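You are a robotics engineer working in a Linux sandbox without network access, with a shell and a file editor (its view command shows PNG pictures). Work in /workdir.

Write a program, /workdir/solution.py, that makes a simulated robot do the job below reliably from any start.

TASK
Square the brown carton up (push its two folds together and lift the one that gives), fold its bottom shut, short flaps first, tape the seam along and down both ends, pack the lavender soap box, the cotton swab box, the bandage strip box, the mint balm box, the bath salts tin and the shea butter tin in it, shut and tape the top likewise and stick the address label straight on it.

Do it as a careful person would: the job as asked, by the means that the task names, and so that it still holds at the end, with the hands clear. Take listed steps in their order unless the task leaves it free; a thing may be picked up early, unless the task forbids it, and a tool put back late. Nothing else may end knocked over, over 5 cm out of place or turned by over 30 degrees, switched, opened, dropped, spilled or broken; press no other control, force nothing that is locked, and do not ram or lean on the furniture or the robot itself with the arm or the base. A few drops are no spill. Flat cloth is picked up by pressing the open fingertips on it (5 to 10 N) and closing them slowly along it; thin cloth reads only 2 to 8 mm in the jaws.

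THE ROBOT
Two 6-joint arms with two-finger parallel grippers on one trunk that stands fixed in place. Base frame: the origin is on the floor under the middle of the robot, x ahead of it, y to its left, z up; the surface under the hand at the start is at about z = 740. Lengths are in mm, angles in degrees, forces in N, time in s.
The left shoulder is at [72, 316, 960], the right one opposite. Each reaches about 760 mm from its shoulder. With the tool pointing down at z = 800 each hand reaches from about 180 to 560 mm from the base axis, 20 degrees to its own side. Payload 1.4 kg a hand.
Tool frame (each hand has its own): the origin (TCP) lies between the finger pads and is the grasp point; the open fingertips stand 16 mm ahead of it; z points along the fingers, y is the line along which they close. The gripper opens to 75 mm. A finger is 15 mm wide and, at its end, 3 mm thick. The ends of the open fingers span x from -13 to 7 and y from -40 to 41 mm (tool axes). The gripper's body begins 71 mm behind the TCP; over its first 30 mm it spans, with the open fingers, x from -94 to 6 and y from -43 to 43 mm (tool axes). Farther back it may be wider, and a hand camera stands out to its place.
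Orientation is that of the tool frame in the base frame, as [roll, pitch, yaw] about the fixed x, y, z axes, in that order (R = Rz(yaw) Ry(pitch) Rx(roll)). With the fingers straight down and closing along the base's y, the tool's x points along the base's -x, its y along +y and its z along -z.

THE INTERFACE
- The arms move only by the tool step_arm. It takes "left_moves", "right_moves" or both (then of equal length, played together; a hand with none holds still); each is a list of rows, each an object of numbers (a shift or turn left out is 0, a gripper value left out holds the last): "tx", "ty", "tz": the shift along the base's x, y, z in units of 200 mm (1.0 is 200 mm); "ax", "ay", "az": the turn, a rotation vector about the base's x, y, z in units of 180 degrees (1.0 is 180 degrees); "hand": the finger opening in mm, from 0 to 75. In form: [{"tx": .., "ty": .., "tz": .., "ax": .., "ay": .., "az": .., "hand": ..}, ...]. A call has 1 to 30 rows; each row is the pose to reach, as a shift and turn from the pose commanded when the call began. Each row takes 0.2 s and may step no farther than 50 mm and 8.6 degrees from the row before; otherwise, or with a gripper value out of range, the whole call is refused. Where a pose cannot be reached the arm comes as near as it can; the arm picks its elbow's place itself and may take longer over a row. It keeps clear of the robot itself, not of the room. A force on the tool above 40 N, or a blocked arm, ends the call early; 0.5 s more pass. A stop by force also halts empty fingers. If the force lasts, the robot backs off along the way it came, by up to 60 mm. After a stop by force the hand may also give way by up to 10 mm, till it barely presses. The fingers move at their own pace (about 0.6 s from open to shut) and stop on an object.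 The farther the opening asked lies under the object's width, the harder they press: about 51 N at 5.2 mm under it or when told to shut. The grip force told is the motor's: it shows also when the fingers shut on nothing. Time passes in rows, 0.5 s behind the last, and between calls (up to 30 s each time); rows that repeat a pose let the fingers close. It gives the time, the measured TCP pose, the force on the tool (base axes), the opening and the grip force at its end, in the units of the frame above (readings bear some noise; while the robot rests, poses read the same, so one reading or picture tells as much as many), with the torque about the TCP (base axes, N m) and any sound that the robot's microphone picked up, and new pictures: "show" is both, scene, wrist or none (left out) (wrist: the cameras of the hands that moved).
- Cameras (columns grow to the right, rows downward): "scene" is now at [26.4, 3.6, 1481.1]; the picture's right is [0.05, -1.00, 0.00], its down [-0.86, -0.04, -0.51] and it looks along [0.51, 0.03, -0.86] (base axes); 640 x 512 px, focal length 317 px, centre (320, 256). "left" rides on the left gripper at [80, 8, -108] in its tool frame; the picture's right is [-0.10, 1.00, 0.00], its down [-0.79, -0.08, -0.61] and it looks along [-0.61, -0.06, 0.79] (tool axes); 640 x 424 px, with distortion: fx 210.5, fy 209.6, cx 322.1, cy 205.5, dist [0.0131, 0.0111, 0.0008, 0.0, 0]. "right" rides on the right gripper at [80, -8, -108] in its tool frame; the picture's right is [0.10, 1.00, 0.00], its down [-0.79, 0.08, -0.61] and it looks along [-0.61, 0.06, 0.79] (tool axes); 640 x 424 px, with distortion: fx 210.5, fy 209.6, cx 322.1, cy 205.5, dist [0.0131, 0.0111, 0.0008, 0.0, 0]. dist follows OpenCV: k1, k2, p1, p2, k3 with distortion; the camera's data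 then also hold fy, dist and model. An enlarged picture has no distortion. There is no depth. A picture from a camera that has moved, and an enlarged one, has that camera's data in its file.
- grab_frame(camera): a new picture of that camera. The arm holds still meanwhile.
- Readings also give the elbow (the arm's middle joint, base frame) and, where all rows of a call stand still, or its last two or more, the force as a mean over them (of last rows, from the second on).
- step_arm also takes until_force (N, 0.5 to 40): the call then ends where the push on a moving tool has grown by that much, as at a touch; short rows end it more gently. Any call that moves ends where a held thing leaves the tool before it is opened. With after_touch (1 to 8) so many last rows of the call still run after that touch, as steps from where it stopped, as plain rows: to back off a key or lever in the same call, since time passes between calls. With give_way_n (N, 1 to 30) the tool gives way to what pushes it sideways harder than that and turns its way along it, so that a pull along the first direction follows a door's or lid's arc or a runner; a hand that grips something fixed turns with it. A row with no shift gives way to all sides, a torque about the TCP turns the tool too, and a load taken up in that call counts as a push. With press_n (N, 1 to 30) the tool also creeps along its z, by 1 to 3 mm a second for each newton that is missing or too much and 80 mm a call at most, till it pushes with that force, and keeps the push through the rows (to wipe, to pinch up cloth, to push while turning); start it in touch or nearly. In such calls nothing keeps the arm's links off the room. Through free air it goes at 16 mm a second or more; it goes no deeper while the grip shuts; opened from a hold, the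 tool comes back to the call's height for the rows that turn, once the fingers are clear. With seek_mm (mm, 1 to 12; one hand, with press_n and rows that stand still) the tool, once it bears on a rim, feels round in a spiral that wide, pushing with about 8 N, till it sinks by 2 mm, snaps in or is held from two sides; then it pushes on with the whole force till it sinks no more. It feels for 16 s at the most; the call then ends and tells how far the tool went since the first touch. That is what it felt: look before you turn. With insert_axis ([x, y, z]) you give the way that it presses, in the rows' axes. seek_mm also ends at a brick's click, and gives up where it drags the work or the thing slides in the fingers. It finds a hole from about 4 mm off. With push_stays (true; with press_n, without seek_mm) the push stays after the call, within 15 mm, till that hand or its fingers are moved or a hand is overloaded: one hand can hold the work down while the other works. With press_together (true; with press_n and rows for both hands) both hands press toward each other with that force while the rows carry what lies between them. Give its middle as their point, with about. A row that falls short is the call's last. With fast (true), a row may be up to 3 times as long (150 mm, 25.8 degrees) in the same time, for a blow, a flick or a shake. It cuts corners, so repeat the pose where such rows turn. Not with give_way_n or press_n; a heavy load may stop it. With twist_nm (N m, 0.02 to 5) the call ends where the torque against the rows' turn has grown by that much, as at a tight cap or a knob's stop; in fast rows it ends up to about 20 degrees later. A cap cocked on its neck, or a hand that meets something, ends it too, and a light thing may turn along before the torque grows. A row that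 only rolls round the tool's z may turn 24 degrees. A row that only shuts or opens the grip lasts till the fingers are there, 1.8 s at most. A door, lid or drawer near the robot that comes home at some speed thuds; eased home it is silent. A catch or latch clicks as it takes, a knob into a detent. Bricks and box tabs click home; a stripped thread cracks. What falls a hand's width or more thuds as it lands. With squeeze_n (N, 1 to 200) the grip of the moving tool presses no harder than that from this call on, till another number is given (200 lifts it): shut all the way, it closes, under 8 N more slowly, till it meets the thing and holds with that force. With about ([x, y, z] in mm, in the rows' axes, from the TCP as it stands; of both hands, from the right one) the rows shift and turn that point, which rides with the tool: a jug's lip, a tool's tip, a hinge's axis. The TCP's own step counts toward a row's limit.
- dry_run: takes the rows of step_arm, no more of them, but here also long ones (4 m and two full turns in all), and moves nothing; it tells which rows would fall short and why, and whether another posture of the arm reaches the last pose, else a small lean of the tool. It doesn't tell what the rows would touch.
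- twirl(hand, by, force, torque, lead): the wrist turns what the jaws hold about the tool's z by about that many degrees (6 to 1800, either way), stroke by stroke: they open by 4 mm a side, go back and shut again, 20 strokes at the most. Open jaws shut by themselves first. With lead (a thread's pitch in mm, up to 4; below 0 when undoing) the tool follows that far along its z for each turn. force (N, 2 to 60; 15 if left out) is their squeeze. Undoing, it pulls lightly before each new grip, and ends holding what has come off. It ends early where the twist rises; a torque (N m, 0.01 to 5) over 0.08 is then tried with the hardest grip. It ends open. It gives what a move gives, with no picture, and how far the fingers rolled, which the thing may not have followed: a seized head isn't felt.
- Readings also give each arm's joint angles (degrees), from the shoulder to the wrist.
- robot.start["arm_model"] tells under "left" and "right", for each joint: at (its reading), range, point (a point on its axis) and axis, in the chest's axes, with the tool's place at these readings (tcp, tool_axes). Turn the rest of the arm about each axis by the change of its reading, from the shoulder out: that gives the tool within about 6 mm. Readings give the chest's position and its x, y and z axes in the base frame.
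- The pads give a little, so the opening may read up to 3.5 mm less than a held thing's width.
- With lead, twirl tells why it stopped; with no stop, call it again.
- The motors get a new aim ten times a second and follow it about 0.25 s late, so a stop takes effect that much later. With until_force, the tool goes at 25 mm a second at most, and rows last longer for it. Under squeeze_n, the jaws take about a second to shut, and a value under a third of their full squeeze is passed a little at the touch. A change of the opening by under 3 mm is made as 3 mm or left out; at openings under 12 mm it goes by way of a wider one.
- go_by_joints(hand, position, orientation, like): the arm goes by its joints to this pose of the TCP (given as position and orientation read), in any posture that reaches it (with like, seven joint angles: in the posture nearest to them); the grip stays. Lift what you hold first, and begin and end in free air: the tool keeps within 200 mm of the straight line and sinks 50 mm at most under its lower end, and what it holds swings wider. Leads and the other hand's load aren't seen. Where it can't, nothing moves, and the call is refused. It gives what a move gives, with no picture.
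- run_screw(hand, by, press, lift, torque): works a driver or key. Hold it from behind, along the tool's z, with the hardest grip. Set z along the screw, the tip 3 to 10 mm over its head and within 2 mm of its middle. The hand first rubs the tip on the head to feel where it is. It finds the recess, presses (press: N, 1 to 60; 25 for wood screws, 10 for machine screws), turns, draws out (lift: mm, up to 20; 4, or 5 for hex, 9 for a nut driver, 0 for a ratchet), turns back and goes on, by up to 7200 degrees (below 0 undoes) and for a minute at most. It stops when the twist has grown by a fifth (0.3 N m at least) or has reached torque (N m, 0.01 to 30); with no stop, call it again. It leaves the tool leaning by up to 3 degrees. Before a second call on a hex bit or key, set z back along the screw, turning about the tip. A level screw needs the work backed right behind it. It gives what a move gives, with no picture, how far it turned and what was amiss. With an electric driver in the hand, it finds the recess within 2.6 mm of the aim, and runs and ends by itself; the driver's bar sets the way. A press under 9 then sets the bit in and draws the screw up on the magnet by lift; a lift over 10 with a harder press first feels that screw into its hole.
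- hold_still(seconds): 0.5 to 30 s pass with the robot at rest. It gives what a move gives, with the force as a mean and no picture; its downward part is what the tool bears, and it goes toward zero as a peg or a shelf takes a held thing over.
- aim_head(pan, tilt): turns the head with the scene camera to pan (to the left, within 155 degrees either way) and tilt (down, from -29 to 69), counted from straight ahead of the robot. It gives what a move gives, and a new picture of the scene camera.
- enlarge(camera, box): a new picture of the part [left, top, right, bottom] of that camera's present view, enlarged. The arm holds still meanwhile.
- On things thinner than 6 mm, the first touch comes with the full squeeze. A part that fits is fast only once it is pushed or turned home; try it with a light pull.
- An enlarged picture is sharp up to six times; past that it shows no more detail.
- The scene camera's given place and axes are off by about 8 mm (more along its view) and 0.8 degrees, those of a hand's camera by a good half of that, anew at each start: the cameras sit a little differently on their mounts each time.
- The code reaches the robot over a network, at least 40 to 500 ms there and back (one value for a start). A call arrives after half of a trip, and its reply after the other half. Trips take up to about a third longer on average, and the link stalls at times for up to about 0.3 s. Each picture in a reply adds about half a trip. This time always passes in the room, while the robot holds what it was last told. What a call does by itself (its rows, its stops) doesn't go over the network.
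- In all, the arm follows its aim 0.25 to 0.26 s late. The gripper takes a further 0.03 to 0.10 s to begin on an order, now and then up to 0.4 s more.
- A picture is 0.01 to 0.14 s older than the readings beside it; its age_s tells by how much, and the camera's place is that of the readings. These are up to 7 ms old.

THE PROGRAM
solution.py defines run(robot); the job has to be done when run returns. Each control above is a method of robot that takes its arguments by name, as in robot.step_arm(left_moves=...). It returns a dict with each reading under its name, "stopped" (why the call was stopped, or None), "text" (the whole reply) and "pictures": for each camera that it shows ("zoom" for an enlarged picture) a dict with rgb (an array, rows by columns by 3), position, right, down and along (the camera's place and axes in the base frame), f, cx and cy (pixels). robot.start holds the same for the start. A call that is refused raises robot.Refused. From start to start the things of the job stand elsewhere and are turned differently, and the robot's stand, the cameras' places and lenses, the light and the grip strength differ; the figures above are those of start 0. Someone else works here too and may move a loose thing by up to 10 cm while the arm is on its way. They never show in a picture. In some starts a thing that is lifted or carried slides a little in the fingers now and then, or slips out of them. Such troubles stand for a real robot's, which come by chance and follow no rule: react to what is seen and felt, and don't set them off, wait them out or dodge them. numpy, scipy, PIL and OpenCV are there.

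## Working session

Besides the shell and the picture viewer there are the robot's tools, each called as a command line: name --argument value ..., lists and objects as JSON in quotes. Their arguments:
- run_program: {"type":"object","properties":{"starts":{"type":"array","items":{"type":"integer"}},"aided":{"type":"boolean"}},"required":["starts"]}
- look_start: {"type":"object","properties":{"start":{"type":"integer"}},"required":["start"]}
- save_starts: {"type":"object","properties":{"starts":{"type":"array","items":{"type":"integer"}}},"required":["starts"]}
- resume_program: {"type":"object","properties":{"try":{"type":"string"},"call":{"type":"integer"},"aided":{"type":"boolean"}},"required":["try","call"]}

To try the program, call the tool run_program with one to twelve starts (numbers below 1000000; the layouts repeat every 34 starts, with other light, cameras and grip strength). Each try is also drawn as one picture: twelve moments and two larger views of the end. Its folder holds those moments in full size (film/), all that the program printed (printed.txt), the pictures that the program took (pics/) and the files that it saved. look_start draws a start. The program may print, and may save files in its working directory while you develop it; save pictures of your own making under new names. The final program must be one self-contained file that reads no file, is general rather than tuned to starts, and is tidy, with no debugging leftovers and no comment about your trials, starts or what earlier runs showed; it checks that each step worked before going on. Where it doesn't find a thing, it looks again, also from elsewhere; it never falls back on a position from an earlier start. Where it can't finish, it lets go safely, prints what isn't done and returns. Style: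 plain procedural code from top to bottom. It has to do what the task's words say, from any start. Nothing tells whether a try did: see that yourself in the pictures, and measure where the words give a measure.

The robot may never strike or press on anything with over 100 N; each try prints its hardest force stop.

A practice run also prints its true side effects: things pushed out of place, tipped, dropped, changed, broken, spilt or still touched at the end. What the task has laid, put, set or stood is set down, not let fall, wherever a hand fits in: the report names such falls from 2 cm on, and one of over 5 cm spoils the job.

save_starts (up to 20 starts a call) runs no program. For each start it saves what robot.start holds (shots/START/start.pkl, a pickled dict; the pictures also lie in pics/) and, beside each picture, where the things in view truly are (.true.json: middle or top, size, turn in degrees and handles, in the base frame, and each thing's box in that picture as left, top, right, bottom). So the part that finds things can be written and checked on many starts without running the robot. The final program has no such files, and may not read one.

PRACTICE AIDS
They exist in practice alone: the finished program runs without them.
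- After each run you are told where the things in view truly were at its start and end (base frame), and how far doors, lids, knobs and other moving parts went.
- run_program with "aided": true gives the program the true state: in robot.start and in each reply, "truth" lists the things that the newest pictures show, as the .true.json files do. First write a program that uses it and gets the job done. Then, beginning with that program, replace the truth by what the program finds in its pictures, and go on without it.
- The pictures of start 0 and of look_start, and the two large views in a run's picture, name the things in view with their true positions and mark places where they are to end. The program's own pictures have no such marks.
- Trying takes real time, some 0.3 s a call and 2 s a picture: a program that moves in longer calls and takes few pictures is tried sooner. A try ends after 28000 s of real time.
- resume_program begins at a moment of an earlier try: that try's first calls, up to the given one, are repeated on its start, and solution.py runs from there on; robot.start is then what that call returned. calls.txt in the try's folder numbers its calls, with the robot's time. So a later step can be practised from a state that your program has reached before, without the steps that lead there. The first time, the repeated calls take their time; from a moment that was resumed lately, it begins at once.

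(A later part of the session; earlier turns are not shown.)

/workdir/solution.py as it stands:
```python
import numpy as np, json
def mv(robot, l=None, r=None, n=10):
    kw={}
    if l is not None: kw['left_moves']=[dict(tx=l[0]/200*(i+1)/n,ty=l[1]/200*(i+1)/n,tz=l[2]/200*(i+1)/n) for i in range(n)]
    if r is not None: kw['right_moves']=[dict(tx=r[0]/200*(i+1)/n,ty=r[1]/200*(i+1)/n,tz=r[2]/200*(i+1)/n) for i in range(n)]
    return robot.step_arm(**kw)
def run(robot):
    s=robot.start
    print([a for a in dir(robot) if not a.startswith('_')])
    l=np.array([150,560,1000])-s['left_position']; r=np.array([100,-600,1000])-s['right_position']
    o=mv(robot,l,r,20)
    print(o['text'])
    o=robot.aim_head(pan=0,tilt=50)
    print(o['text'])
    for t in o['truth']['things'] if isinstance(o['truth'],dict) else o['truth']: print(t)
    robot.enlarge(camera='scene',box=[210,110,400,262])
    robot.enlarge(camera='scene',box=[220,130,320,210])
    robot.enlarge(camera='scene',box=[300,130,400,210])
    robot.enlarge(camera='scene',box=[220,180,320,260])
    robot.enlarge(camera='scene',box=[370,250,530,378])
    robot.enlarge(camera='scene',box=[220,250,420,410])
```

```bash
cd /workdir; ls -R runs/003_start0 | head -60; cat runs/003_start0/calls.txt; head -5 runs/003_start0/printed.txt
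```

```text
runs/003_start0:
calls.txt
film
film.png
pics
printed.txt
solution.py

runs/003_start0/film:
00_0s.png
01_0s.png
02_0s.png
03_6s.png
04_6s.png
05_6s.png
06_6s.png
07_6s.png
08_6s.png
09_8s.png
10_8s.png
11_8s.png

runs/003_start0/pics:
000_left.json
000_left.png
000_right.json
000_right.png
000_scene.json
000_scene.png
002_scene.json
002_scene.png
003_zoom.json
003_zoom.png
004_zoom.json
004_zoom.png
005_zoom.json
005_zoom.png
006_zoom.json
006_zoom.png
007_zoom.json
007_zoom.png
008_zoom.json
008_zoom.png
1 4.6 s step_arm
2 6.1 s aim_head
3 6.4 s enlarge
4 6.7 s enlarge
5 7.1 s enlarge
6 7.4 s enlarge
7 7.7 s enlarge
8 8.0 s enlarge
['Refused', 'start']
t: 4.6
left_position: [150.4, 559.8, 1001.0]
left_orientation: [179.1, -0.1, -179.6]
left_wrist_force: [-0.1, -2.9, -2.1]
```

View /workdir/runs/003_start0/pics/002_scene.png

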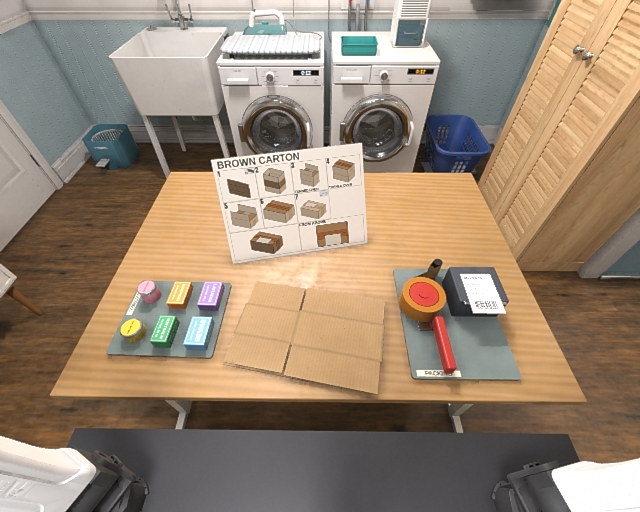

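View /workdir/runs/003_start0/pics/003_zoom.png

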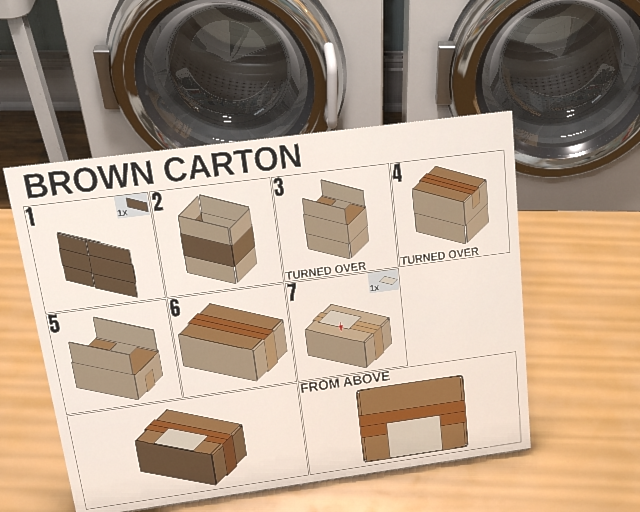

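View /workdir/runs/003_start0/pics/007_zoom.png

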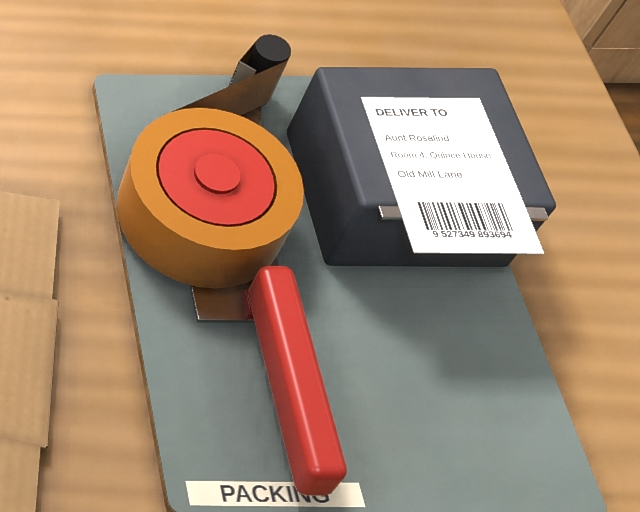

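View /workdir/runs/003_start0/pics/008_zoom.png

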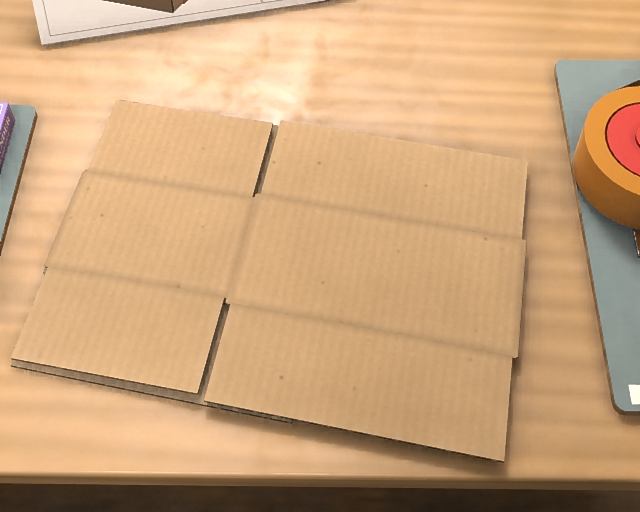

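View /workdir/runs/003_start0/film.png

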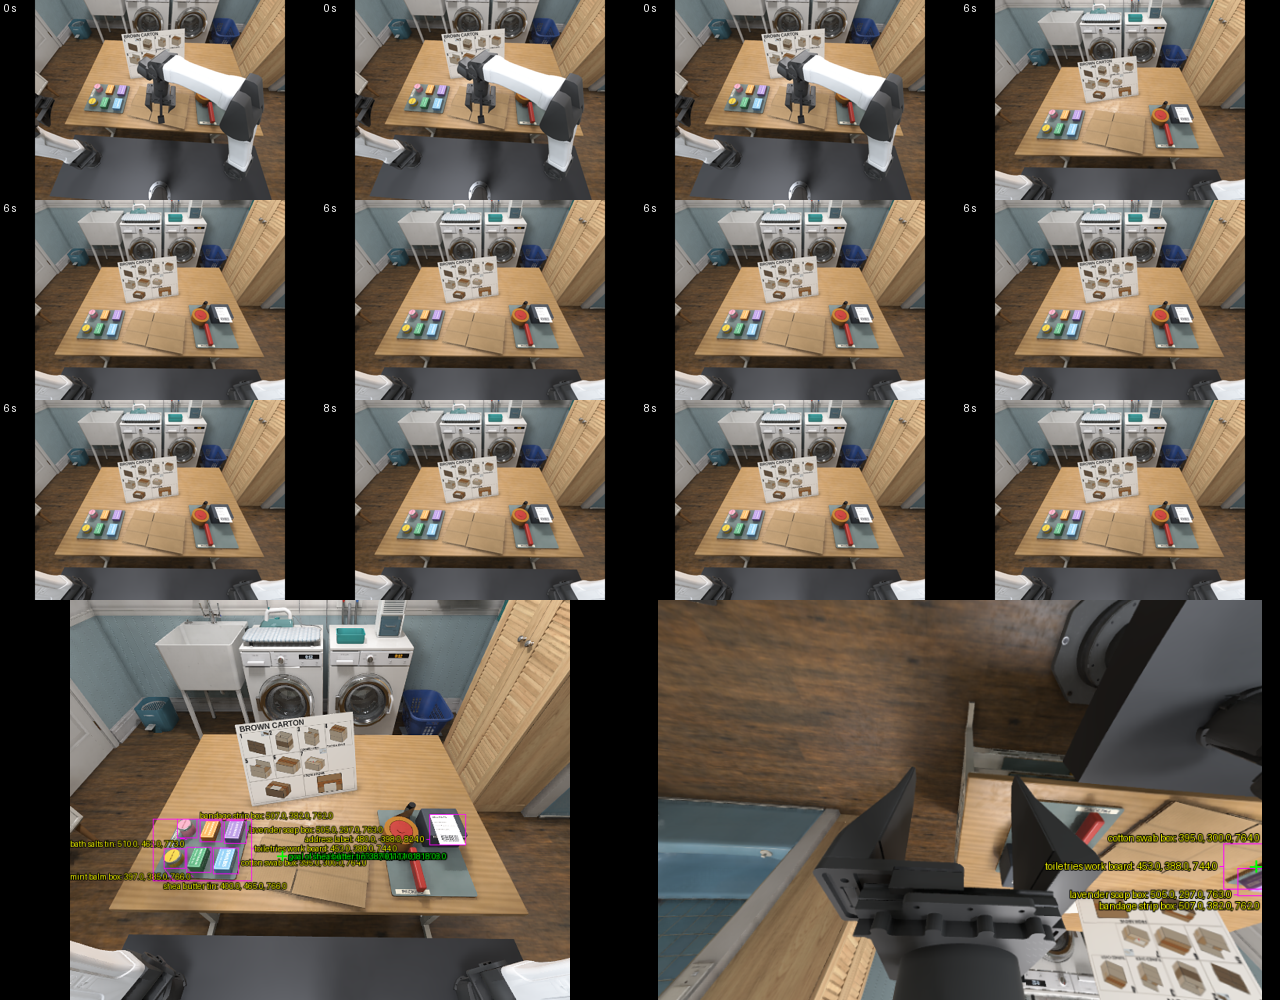

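View /workdir/runs/003_start0/pics/004_zoom.png

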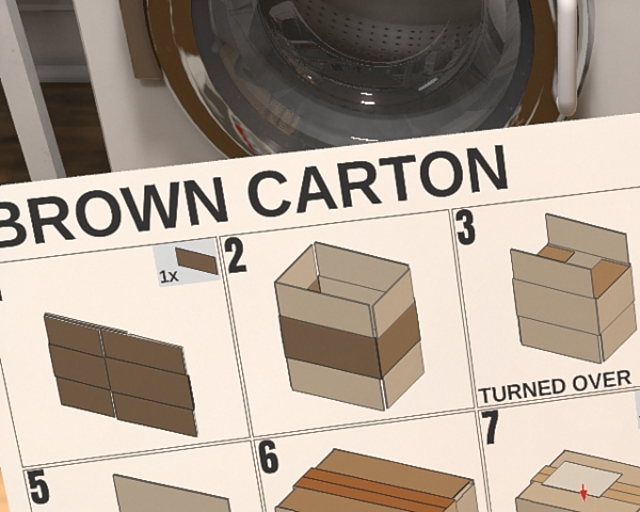

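View /workdir/runs/003_start0/pics/005_zoom.png

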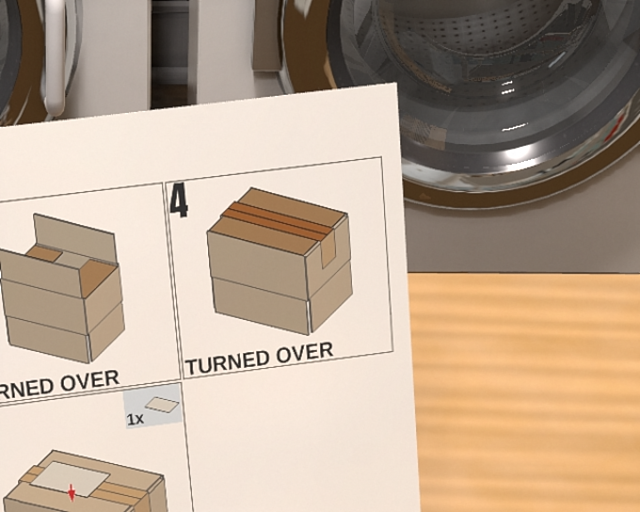

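View /workdir/runs/003_start0/pics/006_zoom.png

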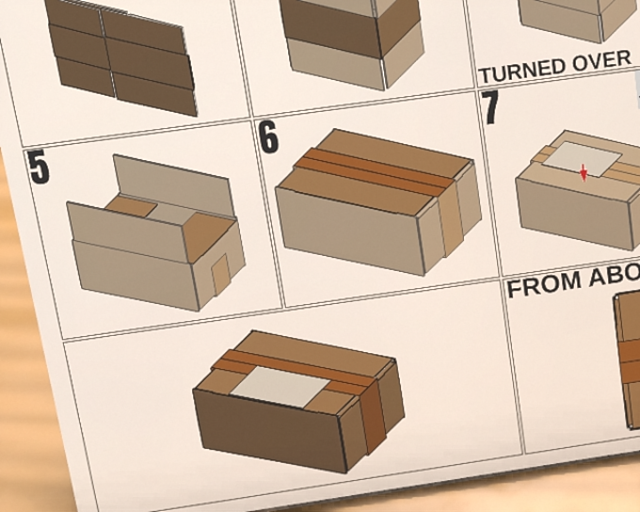

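```bash
cd /workdir; python3 -c "
import json,pickle
seen=set()
for s in range(34):
    for c in ['scene','right','left']:
        for t in json.load(open(f'shots/{s}/pics/000_{c}.true.json'))['things']:
            if t['name'] not in seen:
                seen.add(t['name']); print(s,t)
"; pip list 2>/dev/null | head -50; which gcc g++ cc clang
```

```text
0 {'name': 'brown carton', 'centre': [428.0, 104.0, 742.0], 'size': [220.0, 96.0, 4.0], 'yaw': -101.0, 'tilt': 0, 'foot_top_z': [740.0, 743.0]}
0 {'name': 'lavender soap box', 'centre': [505.0, 297.0, 763.0], 'size': [75.0, 50.0, 28.0], 'yaw': 178.0, 'tilt': 0, 'foot_top_z': [749.0, 777.0], 'box': [210, 218, 236, 247]}
0 {'name': 'brown carton inside', 'top': [387.0, 111.0, 818.0], 'size': [208.0, 138.0], 'yaw': -101.0}
0 {'name': 'cotton swab box', 'centre': [395.0, 300.0, 764.0], 'size': [75.0, 50.0, 30.0], 'yaw': 178.0, 'tilt': 0, 'foot_top_z': [749.0, 779.0], 'box': [197, 251, 227, 283]}
0 {'name': 'bandage strip box', 'centre': [507.0, 382.0, 762.0], 'size': [70.0, 45.0, 26.0], 'yaw': 178.0, 'tilt': 0, 'foot_top_z': [749.0, 775.0], 'box': [180, 217, 206, 244]}
0 {'name': 'mint balm box', 'centre': [397.0, 385.0, 766.0], 'size': [70.0, 40.0, 34.0], 'yaw': 178.0, 'tilt': 0, 'foot_top_z': [749.0, 783.0], 'box': [165, 249, 194, 280]}
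0 {'name': 'bath salts tin', 'centre': [510.0, 462.0, 773.0], 'size': [46.0, 46.0, 48.0], 'yaw': 178.0, 'tilt': 0, 'foot_top_z': [749.0, 797.0], 'box': [151, 214, 175, 237]}
0 {'name': 'shea butter tin', 'centre': [400.0, 465.0, 766.0], 'size': [50.0, 50.0, 34.0], 'yaw': 178.0, 'tilt': 0, 'foot_top_z': [749.0, 783.0], 'box': [137, 251, 162, 273]}
0 {'name': 'address label', 'centre': [480.0, -398.0, 824.0], 'size': [76.0, 114.0, 0.0], 'yaw': -90.0, 'tilt': 0, 'foot_top_z': [823.0, 825.0]}
0 {'name': 'brown carton back bottom flap', 'centre': [316.0, -28.0, 751.0], 'handles': [[280.0, -57.0, 751.0]], 'moves': 'turns', 'axis': [-0.19, -0.98, 0.0], 'pivot': [353.0, -35.0, 751.0], 'now': 0.0, 'shut_open': [90.0, 0.0], 'box': [293, 282, 387, 331]}
0 {'name': 'brown carton right bottom flap', 'centre': [313.0, -63.0, 744.0], 'handles': [[288.0, -34.0, 744.0]], 'moves': 'turns', 'axis': [0.19, 0.98, -0.03], 'pivot': [351.0, -70.0, 744.0], 'now': -0.0, 'shut_open': [90.0, 0.0]}
0 {'name': 'brown carton front bottom flap', 'centre': [343.0, 120.0, 742.0], 'handles': [[321.0, 160.0, 742.0]], 'moves': 'turns', 'axis': [0.19, 0.98, 0.0], 'pivot': [381.0, 113.0, 742.0], 'now': 0.0, 'shut_open': [90.0, 0.0], 'box': [236, 283, 316, 316]}
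0 {'name': 'brown carton back wall', 'centre': [401.0, -44.0, 751.0], 'moves': 'turns', 'axis': [-0.98, 0.19, 0.0], 'pivot': [380.0, -152.0, 749.0], 'now': 178.0, 'shut_open': [90.0, 0.0], 'box': [300, 261, 394, 302]}
0 {'name': 'brown carton left bottom flap', 'centre': [354.0, 153.0, 748.0], 'handles': [[320.0, 135.0, 749.0]], 'moves': 'turns', 'axis': [-0.19, -0.98, 0.03], 'pivot': [391.0, 146.0, 748.0], 'now': 0.0, 'shut_open': [90.0, 0.0], 'box': [236, 269, 298, 308]}
0 {'name': 'brown carton left wall', 'centre': [435.0, 138.0, 748.0], 'moves': 'turns', 'axis': [-0.98, 0.19, 0.0], 'pivot': [421.0, 64.0, 749.0], 'now': 2.0, 'shut_open': [90.0, 0.0], 'box': [246, 241, 306, 281]}
0 {'name': 'brown carton back top flap', 'centre': [485.0, -60.0, 751.0], 'handles': [[515.0, -65.0, 751.0]], 'moves': 'turns', 'axis': [0.19, 0.98, 0.0], 'pivot': [448.0, -53.0, 751.0], 'now': 0.0, 'shut_open': [90.0, 0.0], 'box': [345, 233, 396, 267]}
1 {'name': 'brown carton front top flap', 'centre': [557.0, 85.0, 742.0], 'handles': [[587.0, 85.0, 742.0]], 'moves': 'turns', 'axis': [0.0, -1.0, 0.0], 'pivot': [519.0, 85.0, 742.0], 'now': 0.0, 'shut_open': [90.0, 0.0]}
2 {'name': 'toiletries work board', 'centre': [493.0, 371.0, 744.0], 'size': [220.0, 260.0, 9.0], 'yaw': -55.0, 'tilt': 0, 'foot_top_z': [740.0, 749.0], 'box': [164, 221, 246, 304]}
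3 {'name': 'brown carton left top flap', 'centre': [444.0, 118.0, 748.0], 'handles': [[473.0, 122.0, 748.0]], 'moves': 'turns', 'axis': [-0.16, 0.99, -0.03], 'pivot': [406.0, 112.0, 748.0], 'now': 0.0, 'shut_open': [90.0, 0.0], 'box': [239, 257, 280, 285]}
8 {'name': 'red tape gun', 'centre': [453.0, -272.0, 778.0], 'size': [307.0, 125.0, 58.0], 'yaw': 0.0, 'tilt': 0, 'foot_top_z': [749.0, 807.0], 'handles': [[360.0, -289.0, 778.0]], 'box': [405, 246, 449, 325]}which: no gcc in (/usr/local/sbin:/usr/local/bin:/usr/sbin:/usr/bin:/sbin:/bin)
which: no g++ in (/usr/local/sbin:/usr/local/bin:/usr/sbin:/usr/bin:/sbin:/bin)
which: no cc in (/usr/local/sbin:/usr/local/bin:/usr/sbin:/usr/bin:/sbin:/bin)
which: no clang in (/usr/local/sbin:/usr/local/bin:/usr/sbin:/usr/bin:/sbin:/bin)
```

```bash
mkdir -p /workdir/dev && cd /workdir/dev && cat > kin.py <<'E'
import numpy as np
import cv2
from scipy.spatial.transform import Rotation
from scipy.optimize import least_squares

TABLE = 740.0
X, Y, Z = np.eye(3)
SIDE = {'left': 1.0, 'right': -1.0}


def vec(*a):
    return np.array(a, float)


def unit(v):
    v = np.asarray(v, float)
    return v / np.linalg.norm(v)


def rot(axis, deg):
    return Rotation.from_rotvec(unit(axis) * np.radians(deg)).as_matrix()


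def rotvec(R):
    return np.degrees(Rotation.from_matrix(R).as_rotvec())


def from_rotvec(v):
    return Rotation.from_rotvec(np.radians(v)).as_matrix()


def from_rpy(a):
    return Rotation.from_euler('xyz', a, degrees=True).as_matrix()


def to_rpy(R):
    return Rotation.from_matrix(R).as_euler('xyz', degrees=True)


def tool_axes(z, x):
    """Tool orientation with the fingers along z and the camera side toward x."""
    z = unit(z)
    x = unit(np.asarray(x, float) - z * np.dot(x, z))
    return np.column_stack([x, np.cross(z, x), z])


DOWN = tool_axes(-Z, -X)
LO = vec(-148, -88, 2, -88, 2, -118)
HI = vec(173, 118, 175, 88, 178, 118)
SHOULDER_OUT, UPPER, FORE, FORE_OFF, WRIST, HAND, TCP_OFF = 20.0, 264.0, 245.0, 60.0, 73.7, 166.5, 43.5


def chain(hand, q):
    """Shoulder, elbow, the two wrist joints, TCP and tool axes for six joint angles."""
    s = SIDE[hand]
    R = rot(Z, -s * q[0])
    sh = vec(60, 300 * s, 960) + R @ vec(SHOULDER_OUT, 0, 0)
    R = R @ rot(Y, q[1])
    el = sh + R @ vec(0, 0, UPPER)
    R = R @ rot(Y, q[2])
    w1 = el + R @ vec(-FORE_OFF, 0, FORE)
    R = R @ rot(Y, q[3])
    w2 = w1 + R @ vec(0, 0, WRIST)
    R = R @ rot(X, -s * (q[4] - 90)) @ rot(Z, -s * q[5])
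    return sh, el, w1, w2, w2 + R @ vec(TCP_OFF, 0, HAND), R


def solve_arm(hand, p, R):
    """Joint angles for a TCP pose and the least distance to a joint limit in degrees (below 0: out of reach)."""
    s = SIDE[hand]
    w2 = p - R @ vec(TCP_OFF, 0, HAND) - vec(60, 300 * s, 960)
    az = np.degrees(np.arctan2(w2[1], w2[0]))
    A = rot(Z, -az) @ R
    side = -np.degrees(np.arcsin(np.clip(A[1, 2], -1, 1)))
    pitch = np.degrees(np.arctan2(A[0, 2], A[2, 2]))
    if pitch < -45:
        pitch += 360
    B = (rot(Y, pitch) @ rot(X, side)).T @ A
    roll = np.degrees(np.arctan2(B[1, 0], B[0, 0]))
    r = np.hypot(w2[0], w2[1]) - SHOULDER_OUT - WRIST * np.sin(np.radians(pitch))
    h = w2[2] - WRIST * np.cos(np.radians(pitch))
    fore, d = np.hypot(FORE, FORE_OFF), np.hypot(r, h)
    c = (d * d - UPPER ** 2 - fore ** 2) / (2 * UPPER * fore)
    bend = np.arccos(np.clip(c, -1, 1))
    q2 = np.degrees(np.arctan2(r, h) - np.arctan2(fore * np.sin(bend), UPPER + fore * np.cos(bend)))
    q3 = np.degrees(bend + np.arctan2(FORE_OFF, FORE))
    q = vec(-s * az, q2, q3, pitch - q2 - q3, 90 - s * side, -s * roll)
    return q, min(np.min(q - LO), np.min(HI - q), (UPPER + fore - 6 - d) / 1.5)
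E
python3 -c "
from kin import *
import pickle
for s in range(0,34,4):
    d=pickle.load(open(f'/workdir/shots/{s}/start.pkl','rb'))
    for h in SIDE:
        q=np.delete(d[h+'_joint angles'],2)
        c=chain(h,q); R=from_rpy(d[h+'_orientation'])
        print(h,q,(c[4]-d[h+'_position']).round(1),rotvec(c[5]@R.T).round(2),(solve_arm(h,np.array(d[h+'_position']),R)[0]-q).round(1))
"
```

```text
left [-54.8   1.9 105.9  71.7  90.5 -54.5] [0.  0.  0.2] [-0.    0.02  0.1 ] [-0.  -0.   0.1 -0.1 -0.  -0.1]
right [50.2 29.4 70.6 79.7 90.2 50. ] [ 0.5 -0.   0.3] [ 0.    0.05 -0.  ] [ 0.1 -0.1  0.2 -0.2  0.   0.1]
left [-47.6   3.2 105.3  71.3  90.4 -47.4] [ 0.4 -0.2 -0. ] [ 0.02 -0.04  0.  ] [-0.1  0.   0.   0.   0.  -0.1]
right [47.2 23.2 79.7 76.8 89.7 47. ] [ 0.1  0.3 -0.1] [-0.08  0.01  0.1 ] [-0.  -0.2  0.2 -0.1 -0.   0.1]
left [-59.   21.9  81.5  76.2  90.6 -58.6] [-0.1  0.5  0.4] [0.05 0.   0.1 ] [ 0.  -0.1  0.2 -0.1 -0.  -0.1]
right [48.7 26.4 75.1 78.2 89.6 48.5] [0.6 0.3 0.1] [-0.01  0.    0.  ] [ 0.  -0.2  0.3 -0.1 -0.   0. ]
left [-13.6  -2.5 110.4  72.1  89.7 -13.9] [ 0.5  0.1 -0.1] [0.01 0.03 0.  ] [-0.  -0.1  0.1  0.  -0.  -0. ]
right [50.  29.  71.2 79.4 90.1 49.8] [0.5 0.2 0.1] [ 0.04 -0.03 -0.  ] [ 0.  -0.1  0.1 -0.   0.   0. ]
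left [-7.1 -1.  97.6 83.5 89.9 -7.4] [ 0.3  0.  -0. ] [-0.01 -0.01  0.1 ] [ 0.  -0.1  0.1  0.   0.  -0.1]
right [48.7 26.3 75.3 78.  90.2 48.4] [0.4 0.4 0.1] [-0.03 -0.02  0.1 ] [-0.  -0.2  0.3 -0.1 -0.   0.1]
left [-59.1   1.6 106.3  71.8  90.5 -58.9] [0.5 0.4 0.2] [ 0.12 -0.03  0.  ] [-0.1 -0.   0.1  0.1 -0.  -0.1]
right [53.5 36.2 59.9 83.7 89.9 53.3] [ 0.6 -0.4  0.1] [-0.08  0.06  0.  ] [ 0.1 -0.1  0.2 -0.2  0.   0.1]
left [-51.3   2.6 105.4  71.5  90.4 -50.9] [ 0.4 -0.4  0.2] [-0.06 -0.01  0.  ] [-0.1 -0.   0.1 -0.1  0.  -0.1]
right [48.4 25.7 76.2 77.8 89.6 48.1] [ 0.4  0.2 -0. ] [-0.01 -0.    0.  ] [ 0.  -0.1  0.1 -0.  -0.   0. ]
left [-45.6   3.4  98.9  77.5  90.5 -45.4] [-0.1  0.2  0.3] [-0.01  0.02  0.  ] [ 0.  -0.   0.1 -0.1 -0.   0. ]
right [45.1 19.1 85.4 75.4 89.7 44.8] [ 0.4 -0.1  0.1] [-0.02  0.04  0.1 ] [ 0.1 -0.1  0.2 -0.1  0.   0.2]
left [-18.1  -5.7 113.3  72.2  90.3 -18.2] [0.5 0.  0. ] [-0.05 -0.1   0.1 ] [ 0.  -0.   0.1  0.1  0.1 -0.1]
right [50.4 29.6 70.3 79.5 89.7 50.1] [0.2 0.5 0. ] [-0.05  0.05  0.  ] [-0.  -0.2  0.3 -0.2  0.  -0. ]
```

```bash
cd /workdir/dev && cat > motion.py <<'E'
state = {'cmd': {}, 'grip': {}, 'now': None}


def pose(hand):
    """The TCP pose as the motors read it."""
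    now = state['now']
    return np.array(now[hand + '_position'], float), from_rpy(now[hand + '_orientation'])


def force(hand):
    return np.array(state['now'][hand + '_wrist_force'], float)


def gap(hand):
    return float(state['now'][hand + '_finger_gap'])


def begin(robot):
    state['now'] = robot.start
    for hand in SIDE:
        state['cmd'][hand] = pose(hand)
        state['grip'][hand] = gap(hand)


def between(a, b, t):
    return a[0] + (b[0] - a[0]) * t, from_rotvec(rotvec(b[1] @ a[1].T) * t) @ a[1]


def steps(a, b, mm, deg):
    return max(np.linalg.norm(b[0] - a[0]) / mm, np.linalg.norm(rotvec(b[1] @ a[1].T)) / deg)


def play(robot, rows, grips=None, **options):
    """Sends absolute poses, a list for each hand, in calls of 30 rows at most."""
    n = len(next(iter(rows.values())))
    for hand, opening in (grips or {}).items():
        state['grip'][hand] = opening
    for first in range(0, n, 30):
        moves = {}
        for hand, poses in rows.items():
            p0, R0 = state['cmd'][hand]
            moves[hand + '_moves'] = []
            for p, R in poses[first:first + 30]:
                t, a = (p - p0) / 200, rotvec(R @ R0.T) / 180
                row = dict(zip(('tx', 'ty', 'tz', 'ax', 'ay', 'az'), map(float, (*t, *a))))
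                if grips and hand in grips:
                    row['hand'] = float(grips[hand])
                moves[hand + '_moves'].append(row)
        state['now'] = robot.step_arm(**moves, **options)
        for hand, poses in rows.items():
            state['cmd'][hand] = pose(hand) if state['now']['stopped'] else poses[first:first + 30][-1]
        if state['now']['stopped']:
            break
    return state['now']['stopped']


def move(robot, left=None, right=None, mm=35.0, deg=8.0, rest=0, grips=None, **options):
    """Moves one hand or both along lists of poses; the lists of two hands are played in step."""
    ways = {h: [state['cmd'][h]] + (w if isinstance(w, list) else [w])
            for h, w in (('left', left), ('right', right)) if w is not None}
    legs = max(len(w) for w in ways.values()) - 1
    ways = {h: w + w[-1:] * (legs + 1 - len(w)) for h, w in ways.items()}
    length = np.cumsum([0] + [max(1e-3, *(steps(w[i], w[i + 1], mm, deg) for w in ways.values())) for i in range(legs)])
    n = int(np.ceil(length[-1]))
    rows = {h: [] for h in ways}
    for u in np.interp(np.arange(1, n + 1) / n * length[-1], length, np.arange(legs + 1)):
        i = min(int(u), legs - 1)
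        for h, w in ways.items():
            rows[h].append(between(w[i], w[i + 1], u - i))
    return play(robot, {h: r + r[-1:] * rest for h, r in rows.items()}, grips, **options)


def grip(robot, hand, opening, **options):
    return play(robot, {hand: [state['cmd'][hand]] * 2}, {hand: opening}, **options)
E
cat > dbg.py <<'E'
import json, pickle
from PIL import Image
_n = [0]


def truth(o=None):
    o = o or state['now']
    t = o.get('truth', [])
    return {x['name'].replace('brown carton ', ''): x for x in (t['things'] if isinstance(t, dict) else t)}


def report(tag='', hands=('left', 'right')):
    n = state['now']
    s = f"[{n['t']:.1f}] {tag}"
    for h in hands:
        p, R = pose(h); c = state['cmd'][h]
        s += f" | {h[0]} p{p.round(0)} e{(p - c[0]).round(0)} a{rotvec(R @ c[1].T).round(0)} F{force(h).round(0)} g{gap(h):.0f}"
    if n['stopped']:
        s += ' STOP ' + str(n['stopped'])
    for k in n:
        if 'sound' in k or 'heard' in k: s += f' {k}={n[k]}'
    print(s)


def carton_truth(o=None):
    T = truth(o)
    c = T.get('brown carton')
    s = '' if c is None else f"c{c['centre']} y{c['yaw']} t{c['tilt']} sz{c['size']} "
    for k, v in T.items():
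        if 'now' in v:
            s += ''.join(w[0] for w in k.split()) + f"={v['now']:.0f} "
    print('   T:', s)
    return T


def project(pic, P):
    d = np.atleast_2d(P) - pic['position']
    z = d @ pic['along']
    return np.column_stack([pic['cx'] + pic['f'] * (d @ pic['right']) / z, pic['cy'] + pic['f'] * (d @ pic['down']) / z])


def zoom(robot, P, half=150, camera='scene'):
    pic = state['scene']
    u, v = project(pic, P)[0]
    w = half * pic['f'] / ((P - pic['position']) @ pic['along'])
    u = np.clip(u, w, 640 - w); v = np.clip(v, .8 * w, 512 - .8 * w)
    o = robot.enlarge(camera=camera, box=[int(u - w), int(v - .8 * w), int(u + w), int(v + .8 * w)])
    return o


def head(robot, pan, tilt):
    state['now'] = robot.aim_head(pan=pan, tilt=tilt)
    state['scene'] = state['now']['pictures']['scene']
E
cat > mk.sh <<'E'
#!/bin/bash
cd /workdir/dev; cat kin.py motion.py dbg.py "$@" > ../solution.py; python3 -m py_compile ../solution.py
E
chmod +x mk.sh
cat > mont.py <<'E'
import sys,glob
from PIL import Image, ImageDraw
# mont.py cols width files...
cols=int(sys.argv[1]); w=int(sys.argv[2]); fs=sys.argv[3:]
ims=[Image.open(f).convert('RGB') for f in fs]
h=max(int(m.height*w/m.width) for m in ims)
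W=Image.new('RGB',(cols*w,((len(ims)+cols-1)//cols)*h))
for i,(m,f) in enumerate(zip(ims,fs)):
    m=m.resize((w,int(m.height*w/m.width)),Image.LANCZOS); d=ImageDraw.Draw(m); d.rectangle([0,0,90,12],fill='black'); d.text((2,0),f.split('/')[-1][:-4],fill='yellow')
    W.paste(m,((i%cols)*w,(i//cols)*h))
W.save('/workdir/pics/m.png')
E
cat > e1.py <<'E'
def cam_pose(eye, target, up):
    # right hand pose so that the camera sits at eye and the target is a bit above the picture's middle
    a = unit(vec(-0.61, 0.06, 0.79)); d = unit(vec(-0.79, 0.08, -0.61))
    a, d = unit(a - 0.3 * d), unit(d + 0.3 * a)
    A = np.column_stack([np.cross(d, a), d, a])
    a2 = unit(target - eye); d2 = unit(up - a2 * (up @ a2))
    R = np.column_stack([np.cross(d2, a2), d2, a2]) @ A.T
    return eye - R @ vec(80, -8, -108), R

def run(robot):
    begin(robot)
    move(robot, left=(vec(150, 560, 1000), DOWN), right=(vec(250, -300, 980), DOWN))
    head(robot, 0, 55)
    for eye, tgt, up in [((540,-270,1030),(540,-270,780),(1,0,0)), ((400,-270,1030),(400,-270,780),(1,0,0)), ((520,-130,950),(560,-270,780),(0,-1,0)),((420,-130,920),(420,-270,780),(0,-1,0)),
                         ((330,-400,930),(430,-400,800),(1,0,0)), ((250,-280,900),(400,-280,780),(1,0,0))]:
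        P = cam_pose(vec(*eye), vec(*tgt), vec(*up))
        print(P[0].round(), solve_arm('right', *P))
        if solve_arm('right', *P)[1] < 0: continue
        move(robot, right=[(pose('right')[0] * vec(1,1,0) + 960 * Z, pose('right')[1]), (P[0] * vec(1,1,0) + 960 * Z, P[1]), P], rest=2, show='wrist')
        report()
        pic = state['now']['pictures']['right']
        u, v = project(pic, vec(*tgt))[0]
        robot.enlarge(camera='right', box=[int(u - 110), max(0, int(v - 73)), int(u + 110), max(0, int(v - 73)) + 146])
    move(robot, right=[(pose('right')[0] * vec(1,1,0) + 980 * Z, pose('right')[1]), (vec(100, -600, 1000), DOWN)])
    head(robot, -28, 50)
    zoom(robot, vec(560, -270, 780), 70)
    zoom(robot, vec(430, -270, 780), 70)
    zoom(robot, vec(450, -400, 810), 70)
E
./mk.sh e1.py; cd ..; python3 -c "
from solution import *
for eye, tgt, up in [((540,-270,1030),(540,-270,780),(1,0,0)), ((400,-270,1030),(400,-270,780),(1,0,0)), ((520,-130,950),(560,-270,780),(0,-1,0)),((420,-130,920),(420,-270,780),(0,-1,0)),
                         ((330,-400,930),(430,-400,800),(1,0,0)), ((250,-280,900),(400,-280,780),(1,0,0))]:
        P = cam_pose(vec(*eye), vec(*tgt), vec(*up))
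        print(P[0].round(), P[1][:,2].round(2), solve_arm('right', *P))
"
```

```text
[ 577. -270.  900.] [-0.36  0.   -0.93] (array([  2.37520082,  76.55779514,  13.76078511, 110.54710284,
        89.07453594,   7.93282112]), np.float64(-86.99794042037706))
[ 437. -270.  900.] [-0.36  0.   -0.93] (array([  3.07201221,  61.56948555,  36.89906074, 102.38519386,
        88.82674419,   8.5840681 ]), np.float64(-14.385193855681791))
[ 538. -240.  874.] [ 0.22 -0.31 -0.93] (array([  9.1395294 ,  37.59408847,  79.22058017,  52.90747421,
       109.67798029, 105.13711412]), np.float64(12.862885879499231))
[ 420. -248.  854.] [ 0.   -0.41 -0.91] (array([ 12.78378471,  26.92133619,  99.81464054,  58.83574448,
       113.466613  , 109.63988289]), np.float64(8.3601171112347))
[ 438. -400.  850.] [ 0.29  0.   -0.96] (array([-15.68234868,  26.19901439, 102.13657275,  35.59021873,
        85.47799325,  -9.3409603 ]), np.float64(52.40978126603177))
[ 374. -280.  848.] [ 0.51  0.   -0.86] (array([  3.33270083,   1.28205619, 138.28334661,  10.01792549,
        91.60623174,   8.58707543]), np.float64(36.7166533915578))
```

run_program --starts '[0]' --aided true

```text
start 0: the program ran to its end; ended at 28 s after 15 calls; force stops 0; side effects: none; picture: runs/004_start0/film.png
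truly, at the start (base frame, mm): brown carton middle [428.0, 104.0, 742.0], turned -101.0 degrees; lavender soap box middle [505.0, 297.0, 763.0], turned 178.0 degrees; brown carton inside top [387.0, 111.0, 818.0], turned -101.0 degrees; cotton swab box middle [395.0, 300.0, 764.0], turned 178.0 degrees; bandage strip box middle [507.0, 382.0, 762.0], turned 178.0 degrees; mint balm box middle [397.0, 385.0, 766.0], turned 178.0 degrees; bath salts tin middle [510.0, 462.0, 773.0], turned 178.0 degrees; shea butter tin middle [400.0, 465.0, 766.0], turned 178.0 degrees; address label middle [480.0, -398.0, 824.0], turned -90.0 degrees; brown carton back bottom flap middle [316.0, -28.0, 751.0], turned to 0.0 degrees (shut 90.0, open 0.0); brown carton right bottom flap middle [313.0, -63.0, 744.0], turned to -0.0 degrees (shut 90.0, open 0.0); brown carton front bottom flap middle [343.0, 120.0, 742.0], turned to 0.0 degrees (shut 90.0, open 0.0); brown carton back wall middle [401.0, -44.0, 751.0], turned to 178.0 degrees (shut 90.0, open 0.0); brown carton left bottom flap middle [354.0, 153.0, 748.0], turned to 0.0 degrees (shut 90.0, open 0.0); brown carton left wall middle [435.0, 138.0, 748.0], turned to 2.0 degrees (shut 90.0, open 0.0); brown carton back top flap middle [485.0, -60.0, 751.0], turned to 0.0 degrees (shut 90.0, open 0.0)
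truly, at the end (base frame, mm): brown carton middle [428.0, 104.0, 742.0], turned -101.0 degrees; lavender soap box middle [505.0, 297.0, 763.0], turned 178.0 degrees; brown carton inside top [387.0, 111.0, 818.0], turned -101.0 degrees; cotton swab box middle [395.0, 300.0, 764.0], turned 178.0 degrees; bandage strip box middle [507.0, 382.0, 762.0], turned 178.0 degrees; mint balm box middle [397.0, 385.0, 766.0], turned 178.0 degrees; bath salts tin middle [510.0, 462.0, 773.0], turned 178.0 degrees; shea butter tin middle [400.0, 465.0, 766.0], turned 178.0 degrees; address label middle [480.0, -398.0, 824.0], turned -90.0 degrees; toiletries work board middle [453.0, 388.0, 744.0], turned 178.0 degrees
truly, parts that move: brown carton back bottom flap turns from 90 (shut) to 0 (open) degrees: 0 at the start, 0 to 0 on the way, 0 at the end; brown carton right bottom flap turns from 90 (shut) to 0 (open) degrees: -0 at the start, -0 to -0 on the way, -0 at the end; brown carton front bottom flap turns from 90 (shut) to 0 (open) degrees: 0 at the start, 0 to 0 on the way, 0 at the end; brown carton back wall turns from 90 (shut) to 0 (open) degrees: 178 at the start, 178 to 178 on the way, 178 at the end; brown carton left bottom flap turns from 90 (shut) to 0 (open) degrees: 0 at the start, 0 to 0 on the way, 0 at the end; brown carton left wall turns from 90 (shut) to 0 (open) degrees: 2 at the start, 2 to 2 on the way, 2 at the end; brown carton back top flap turns from 90 (shut) to 0 (open) degrees: 0 at the start, 0 to 0 on the way, 0 at the end; brown carton right top flap turns from 90 (shut) to 0 (open) degrees: -0 at the start, -0 to -0 on the way, -0 at the end
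[ 577. -270.  900.] (array([  2.37520082,  76.55779514,  13.76078511, 110.54710284,
        89.07453594,   7.93282112]), np.float64(-86.99794042037706))
[ 437. -270.  900.] (array([  3.07201221,  61.56948555,  36.89906074, 102.38519386,
        88.82674419,   8.5840681 ]), np.float64(-14.385193855681791))
[ 538. -240.  874.] (array([  9.1395294 ,  37.59408847,  79.22058017,  52.90747421,
       109.67798029, 105.13711412]), np.float64(12.862885879499231))
[8.2]  | l p[ 150.  560. 1000.] e[-0. -0.  0.] a[0. 0. 0.] F[ 0. -3.  0.] g75 | r p[ 536. -238.  877.] e[-2.  1.  3.] a[0. 0. 0.] F[0. 1. 1.] g75
[ 420. -248.  854.] (array([ 12.78378471,  26.92133619,  99.81464054,  58.83574448,
       113.466613  , 109.63988289]), np.float64(8.3601171112347))
[11.5]  | l p[ 150.  560. 1000.] e[-0. -0.  0.] a[0. 0. 0.] F[-1. -1. -1.] g75 | r p[ 419. -250.  855.] e[-1. -2.  1.] a[ 0. -0. -0.] F[-1.  0.  1.] g75
[ 438. -400.  850.] (array([-15.68234868,  26.19901439, 102.13657275,  35.59021873,
        85.47799325,  -9.3409603 ]), np.float64(52.40978126603177))
[16.7]  | l p[ 150.  560. 1000.] e[-0. -0.  0.] a[0. 0. 0.] F[ 0. -1. -0.] g75 | r p[ 439. -398.  851.] e[1. 2. 2.] a[-0. -0.  0.] F[-0. -0.  1.] g75
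[ 374. -280.  848.] (array([  3.33270083,   1.28205619, 138.28334661,  10.01792549,
        91.60623174,   8.58707543]), np.float64(36.7166533915578))
[20.5]  | l p[ 150.  560. 1000.] e[-0. -0.  0.] a[0. 0. 0.] F[-0. -1. -0.] g75 | r p[ 373. -280.  850.] e[-1. -0.  2.] a[-0.  0.  0.] F[-0. -0.  2.] g75
```

```bash
cd /workdir; ls runs/004_start0/pics/*.png; python3 dev/mont.py 3 640 $(ls runs/004_start0/pics/*zoom.png) runs/004_start0/pics/003_right.png runs/004_start0/pics/009_right.png
```

```text
runs/004_start0/pics/000_left.png
runs/004_start0/pics/000_right.png
runs/004_start0/pics/000_scene.png
runs/004_start0/pics/002_scene.png
runs/004_start0/pics/003_right.png
runs/004_start0/pics/004_zoom.png
runs/004_start0/pics/005_right.png
runs/004_start0/pics/007_zoom.png
runs/004_start0/pics/008_right.png
runs/004_start0/pics/010_zoom.png
runs/004_start0/pics/011_right.png
runs/004_start0/pics/012_zoom.png
runs/004_start0/pics/015_scene.png
runs/004_start0/pics/016_zoom.png
runs/004_start0/pics/017_zoom.png
runs/004_start0/pics/018_zoom.pngTraceback (most recent call last):
  File "/workdir/dev/mont.py", line 5, in <module>
    ims=[Image.open(f).convert('RGB') for f in fs]
         ~~~~~~~~~~^^^
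    fp = builtins.open(filename, "rb")
FileNotFoundError: [Errno 2] No such file or directory: 'runs/004_start0/pics/009_right.png'
```

View /workdir/pics/m.png

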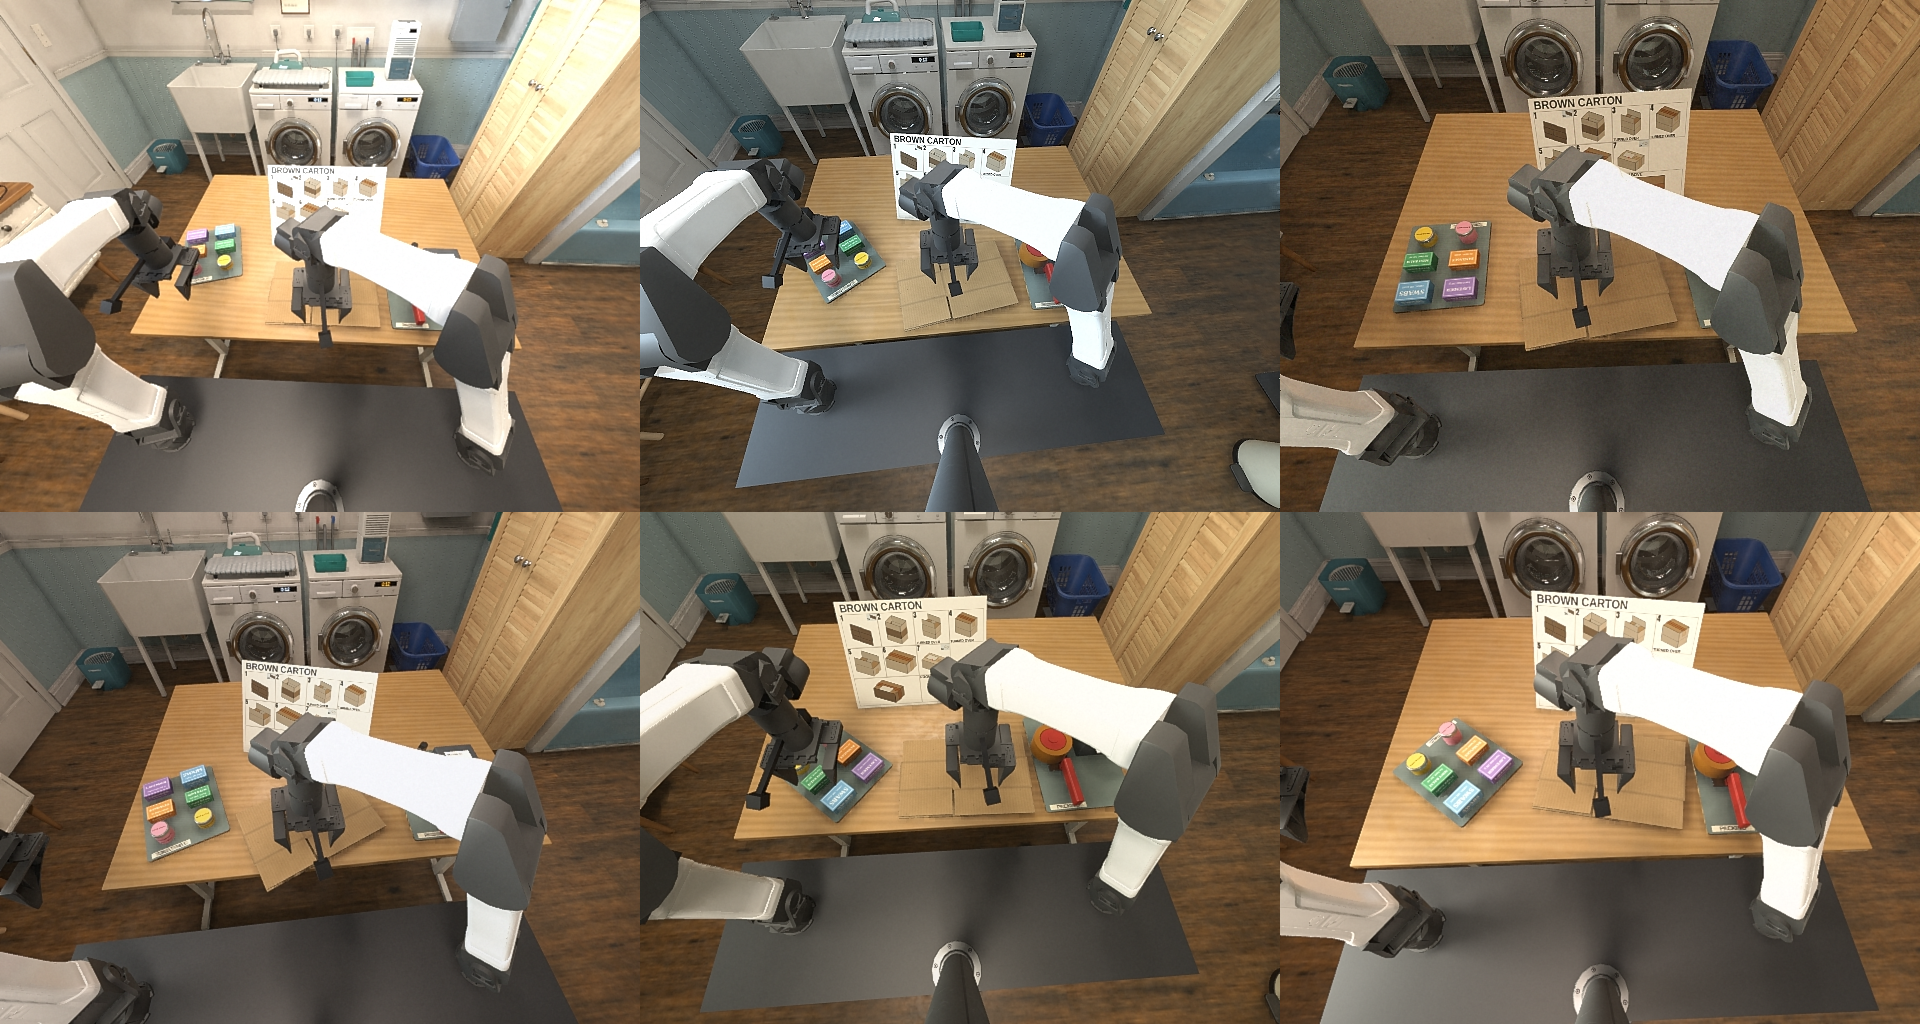

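```bash
cd /workdir; python3 dev/mont.py 3 640 $(ls runs/004_start0/pics/*zoom.png) runs/004_start0/pics/003_right.png runs/004_start0/pics/005_right.png
```

```text
(no output)
```

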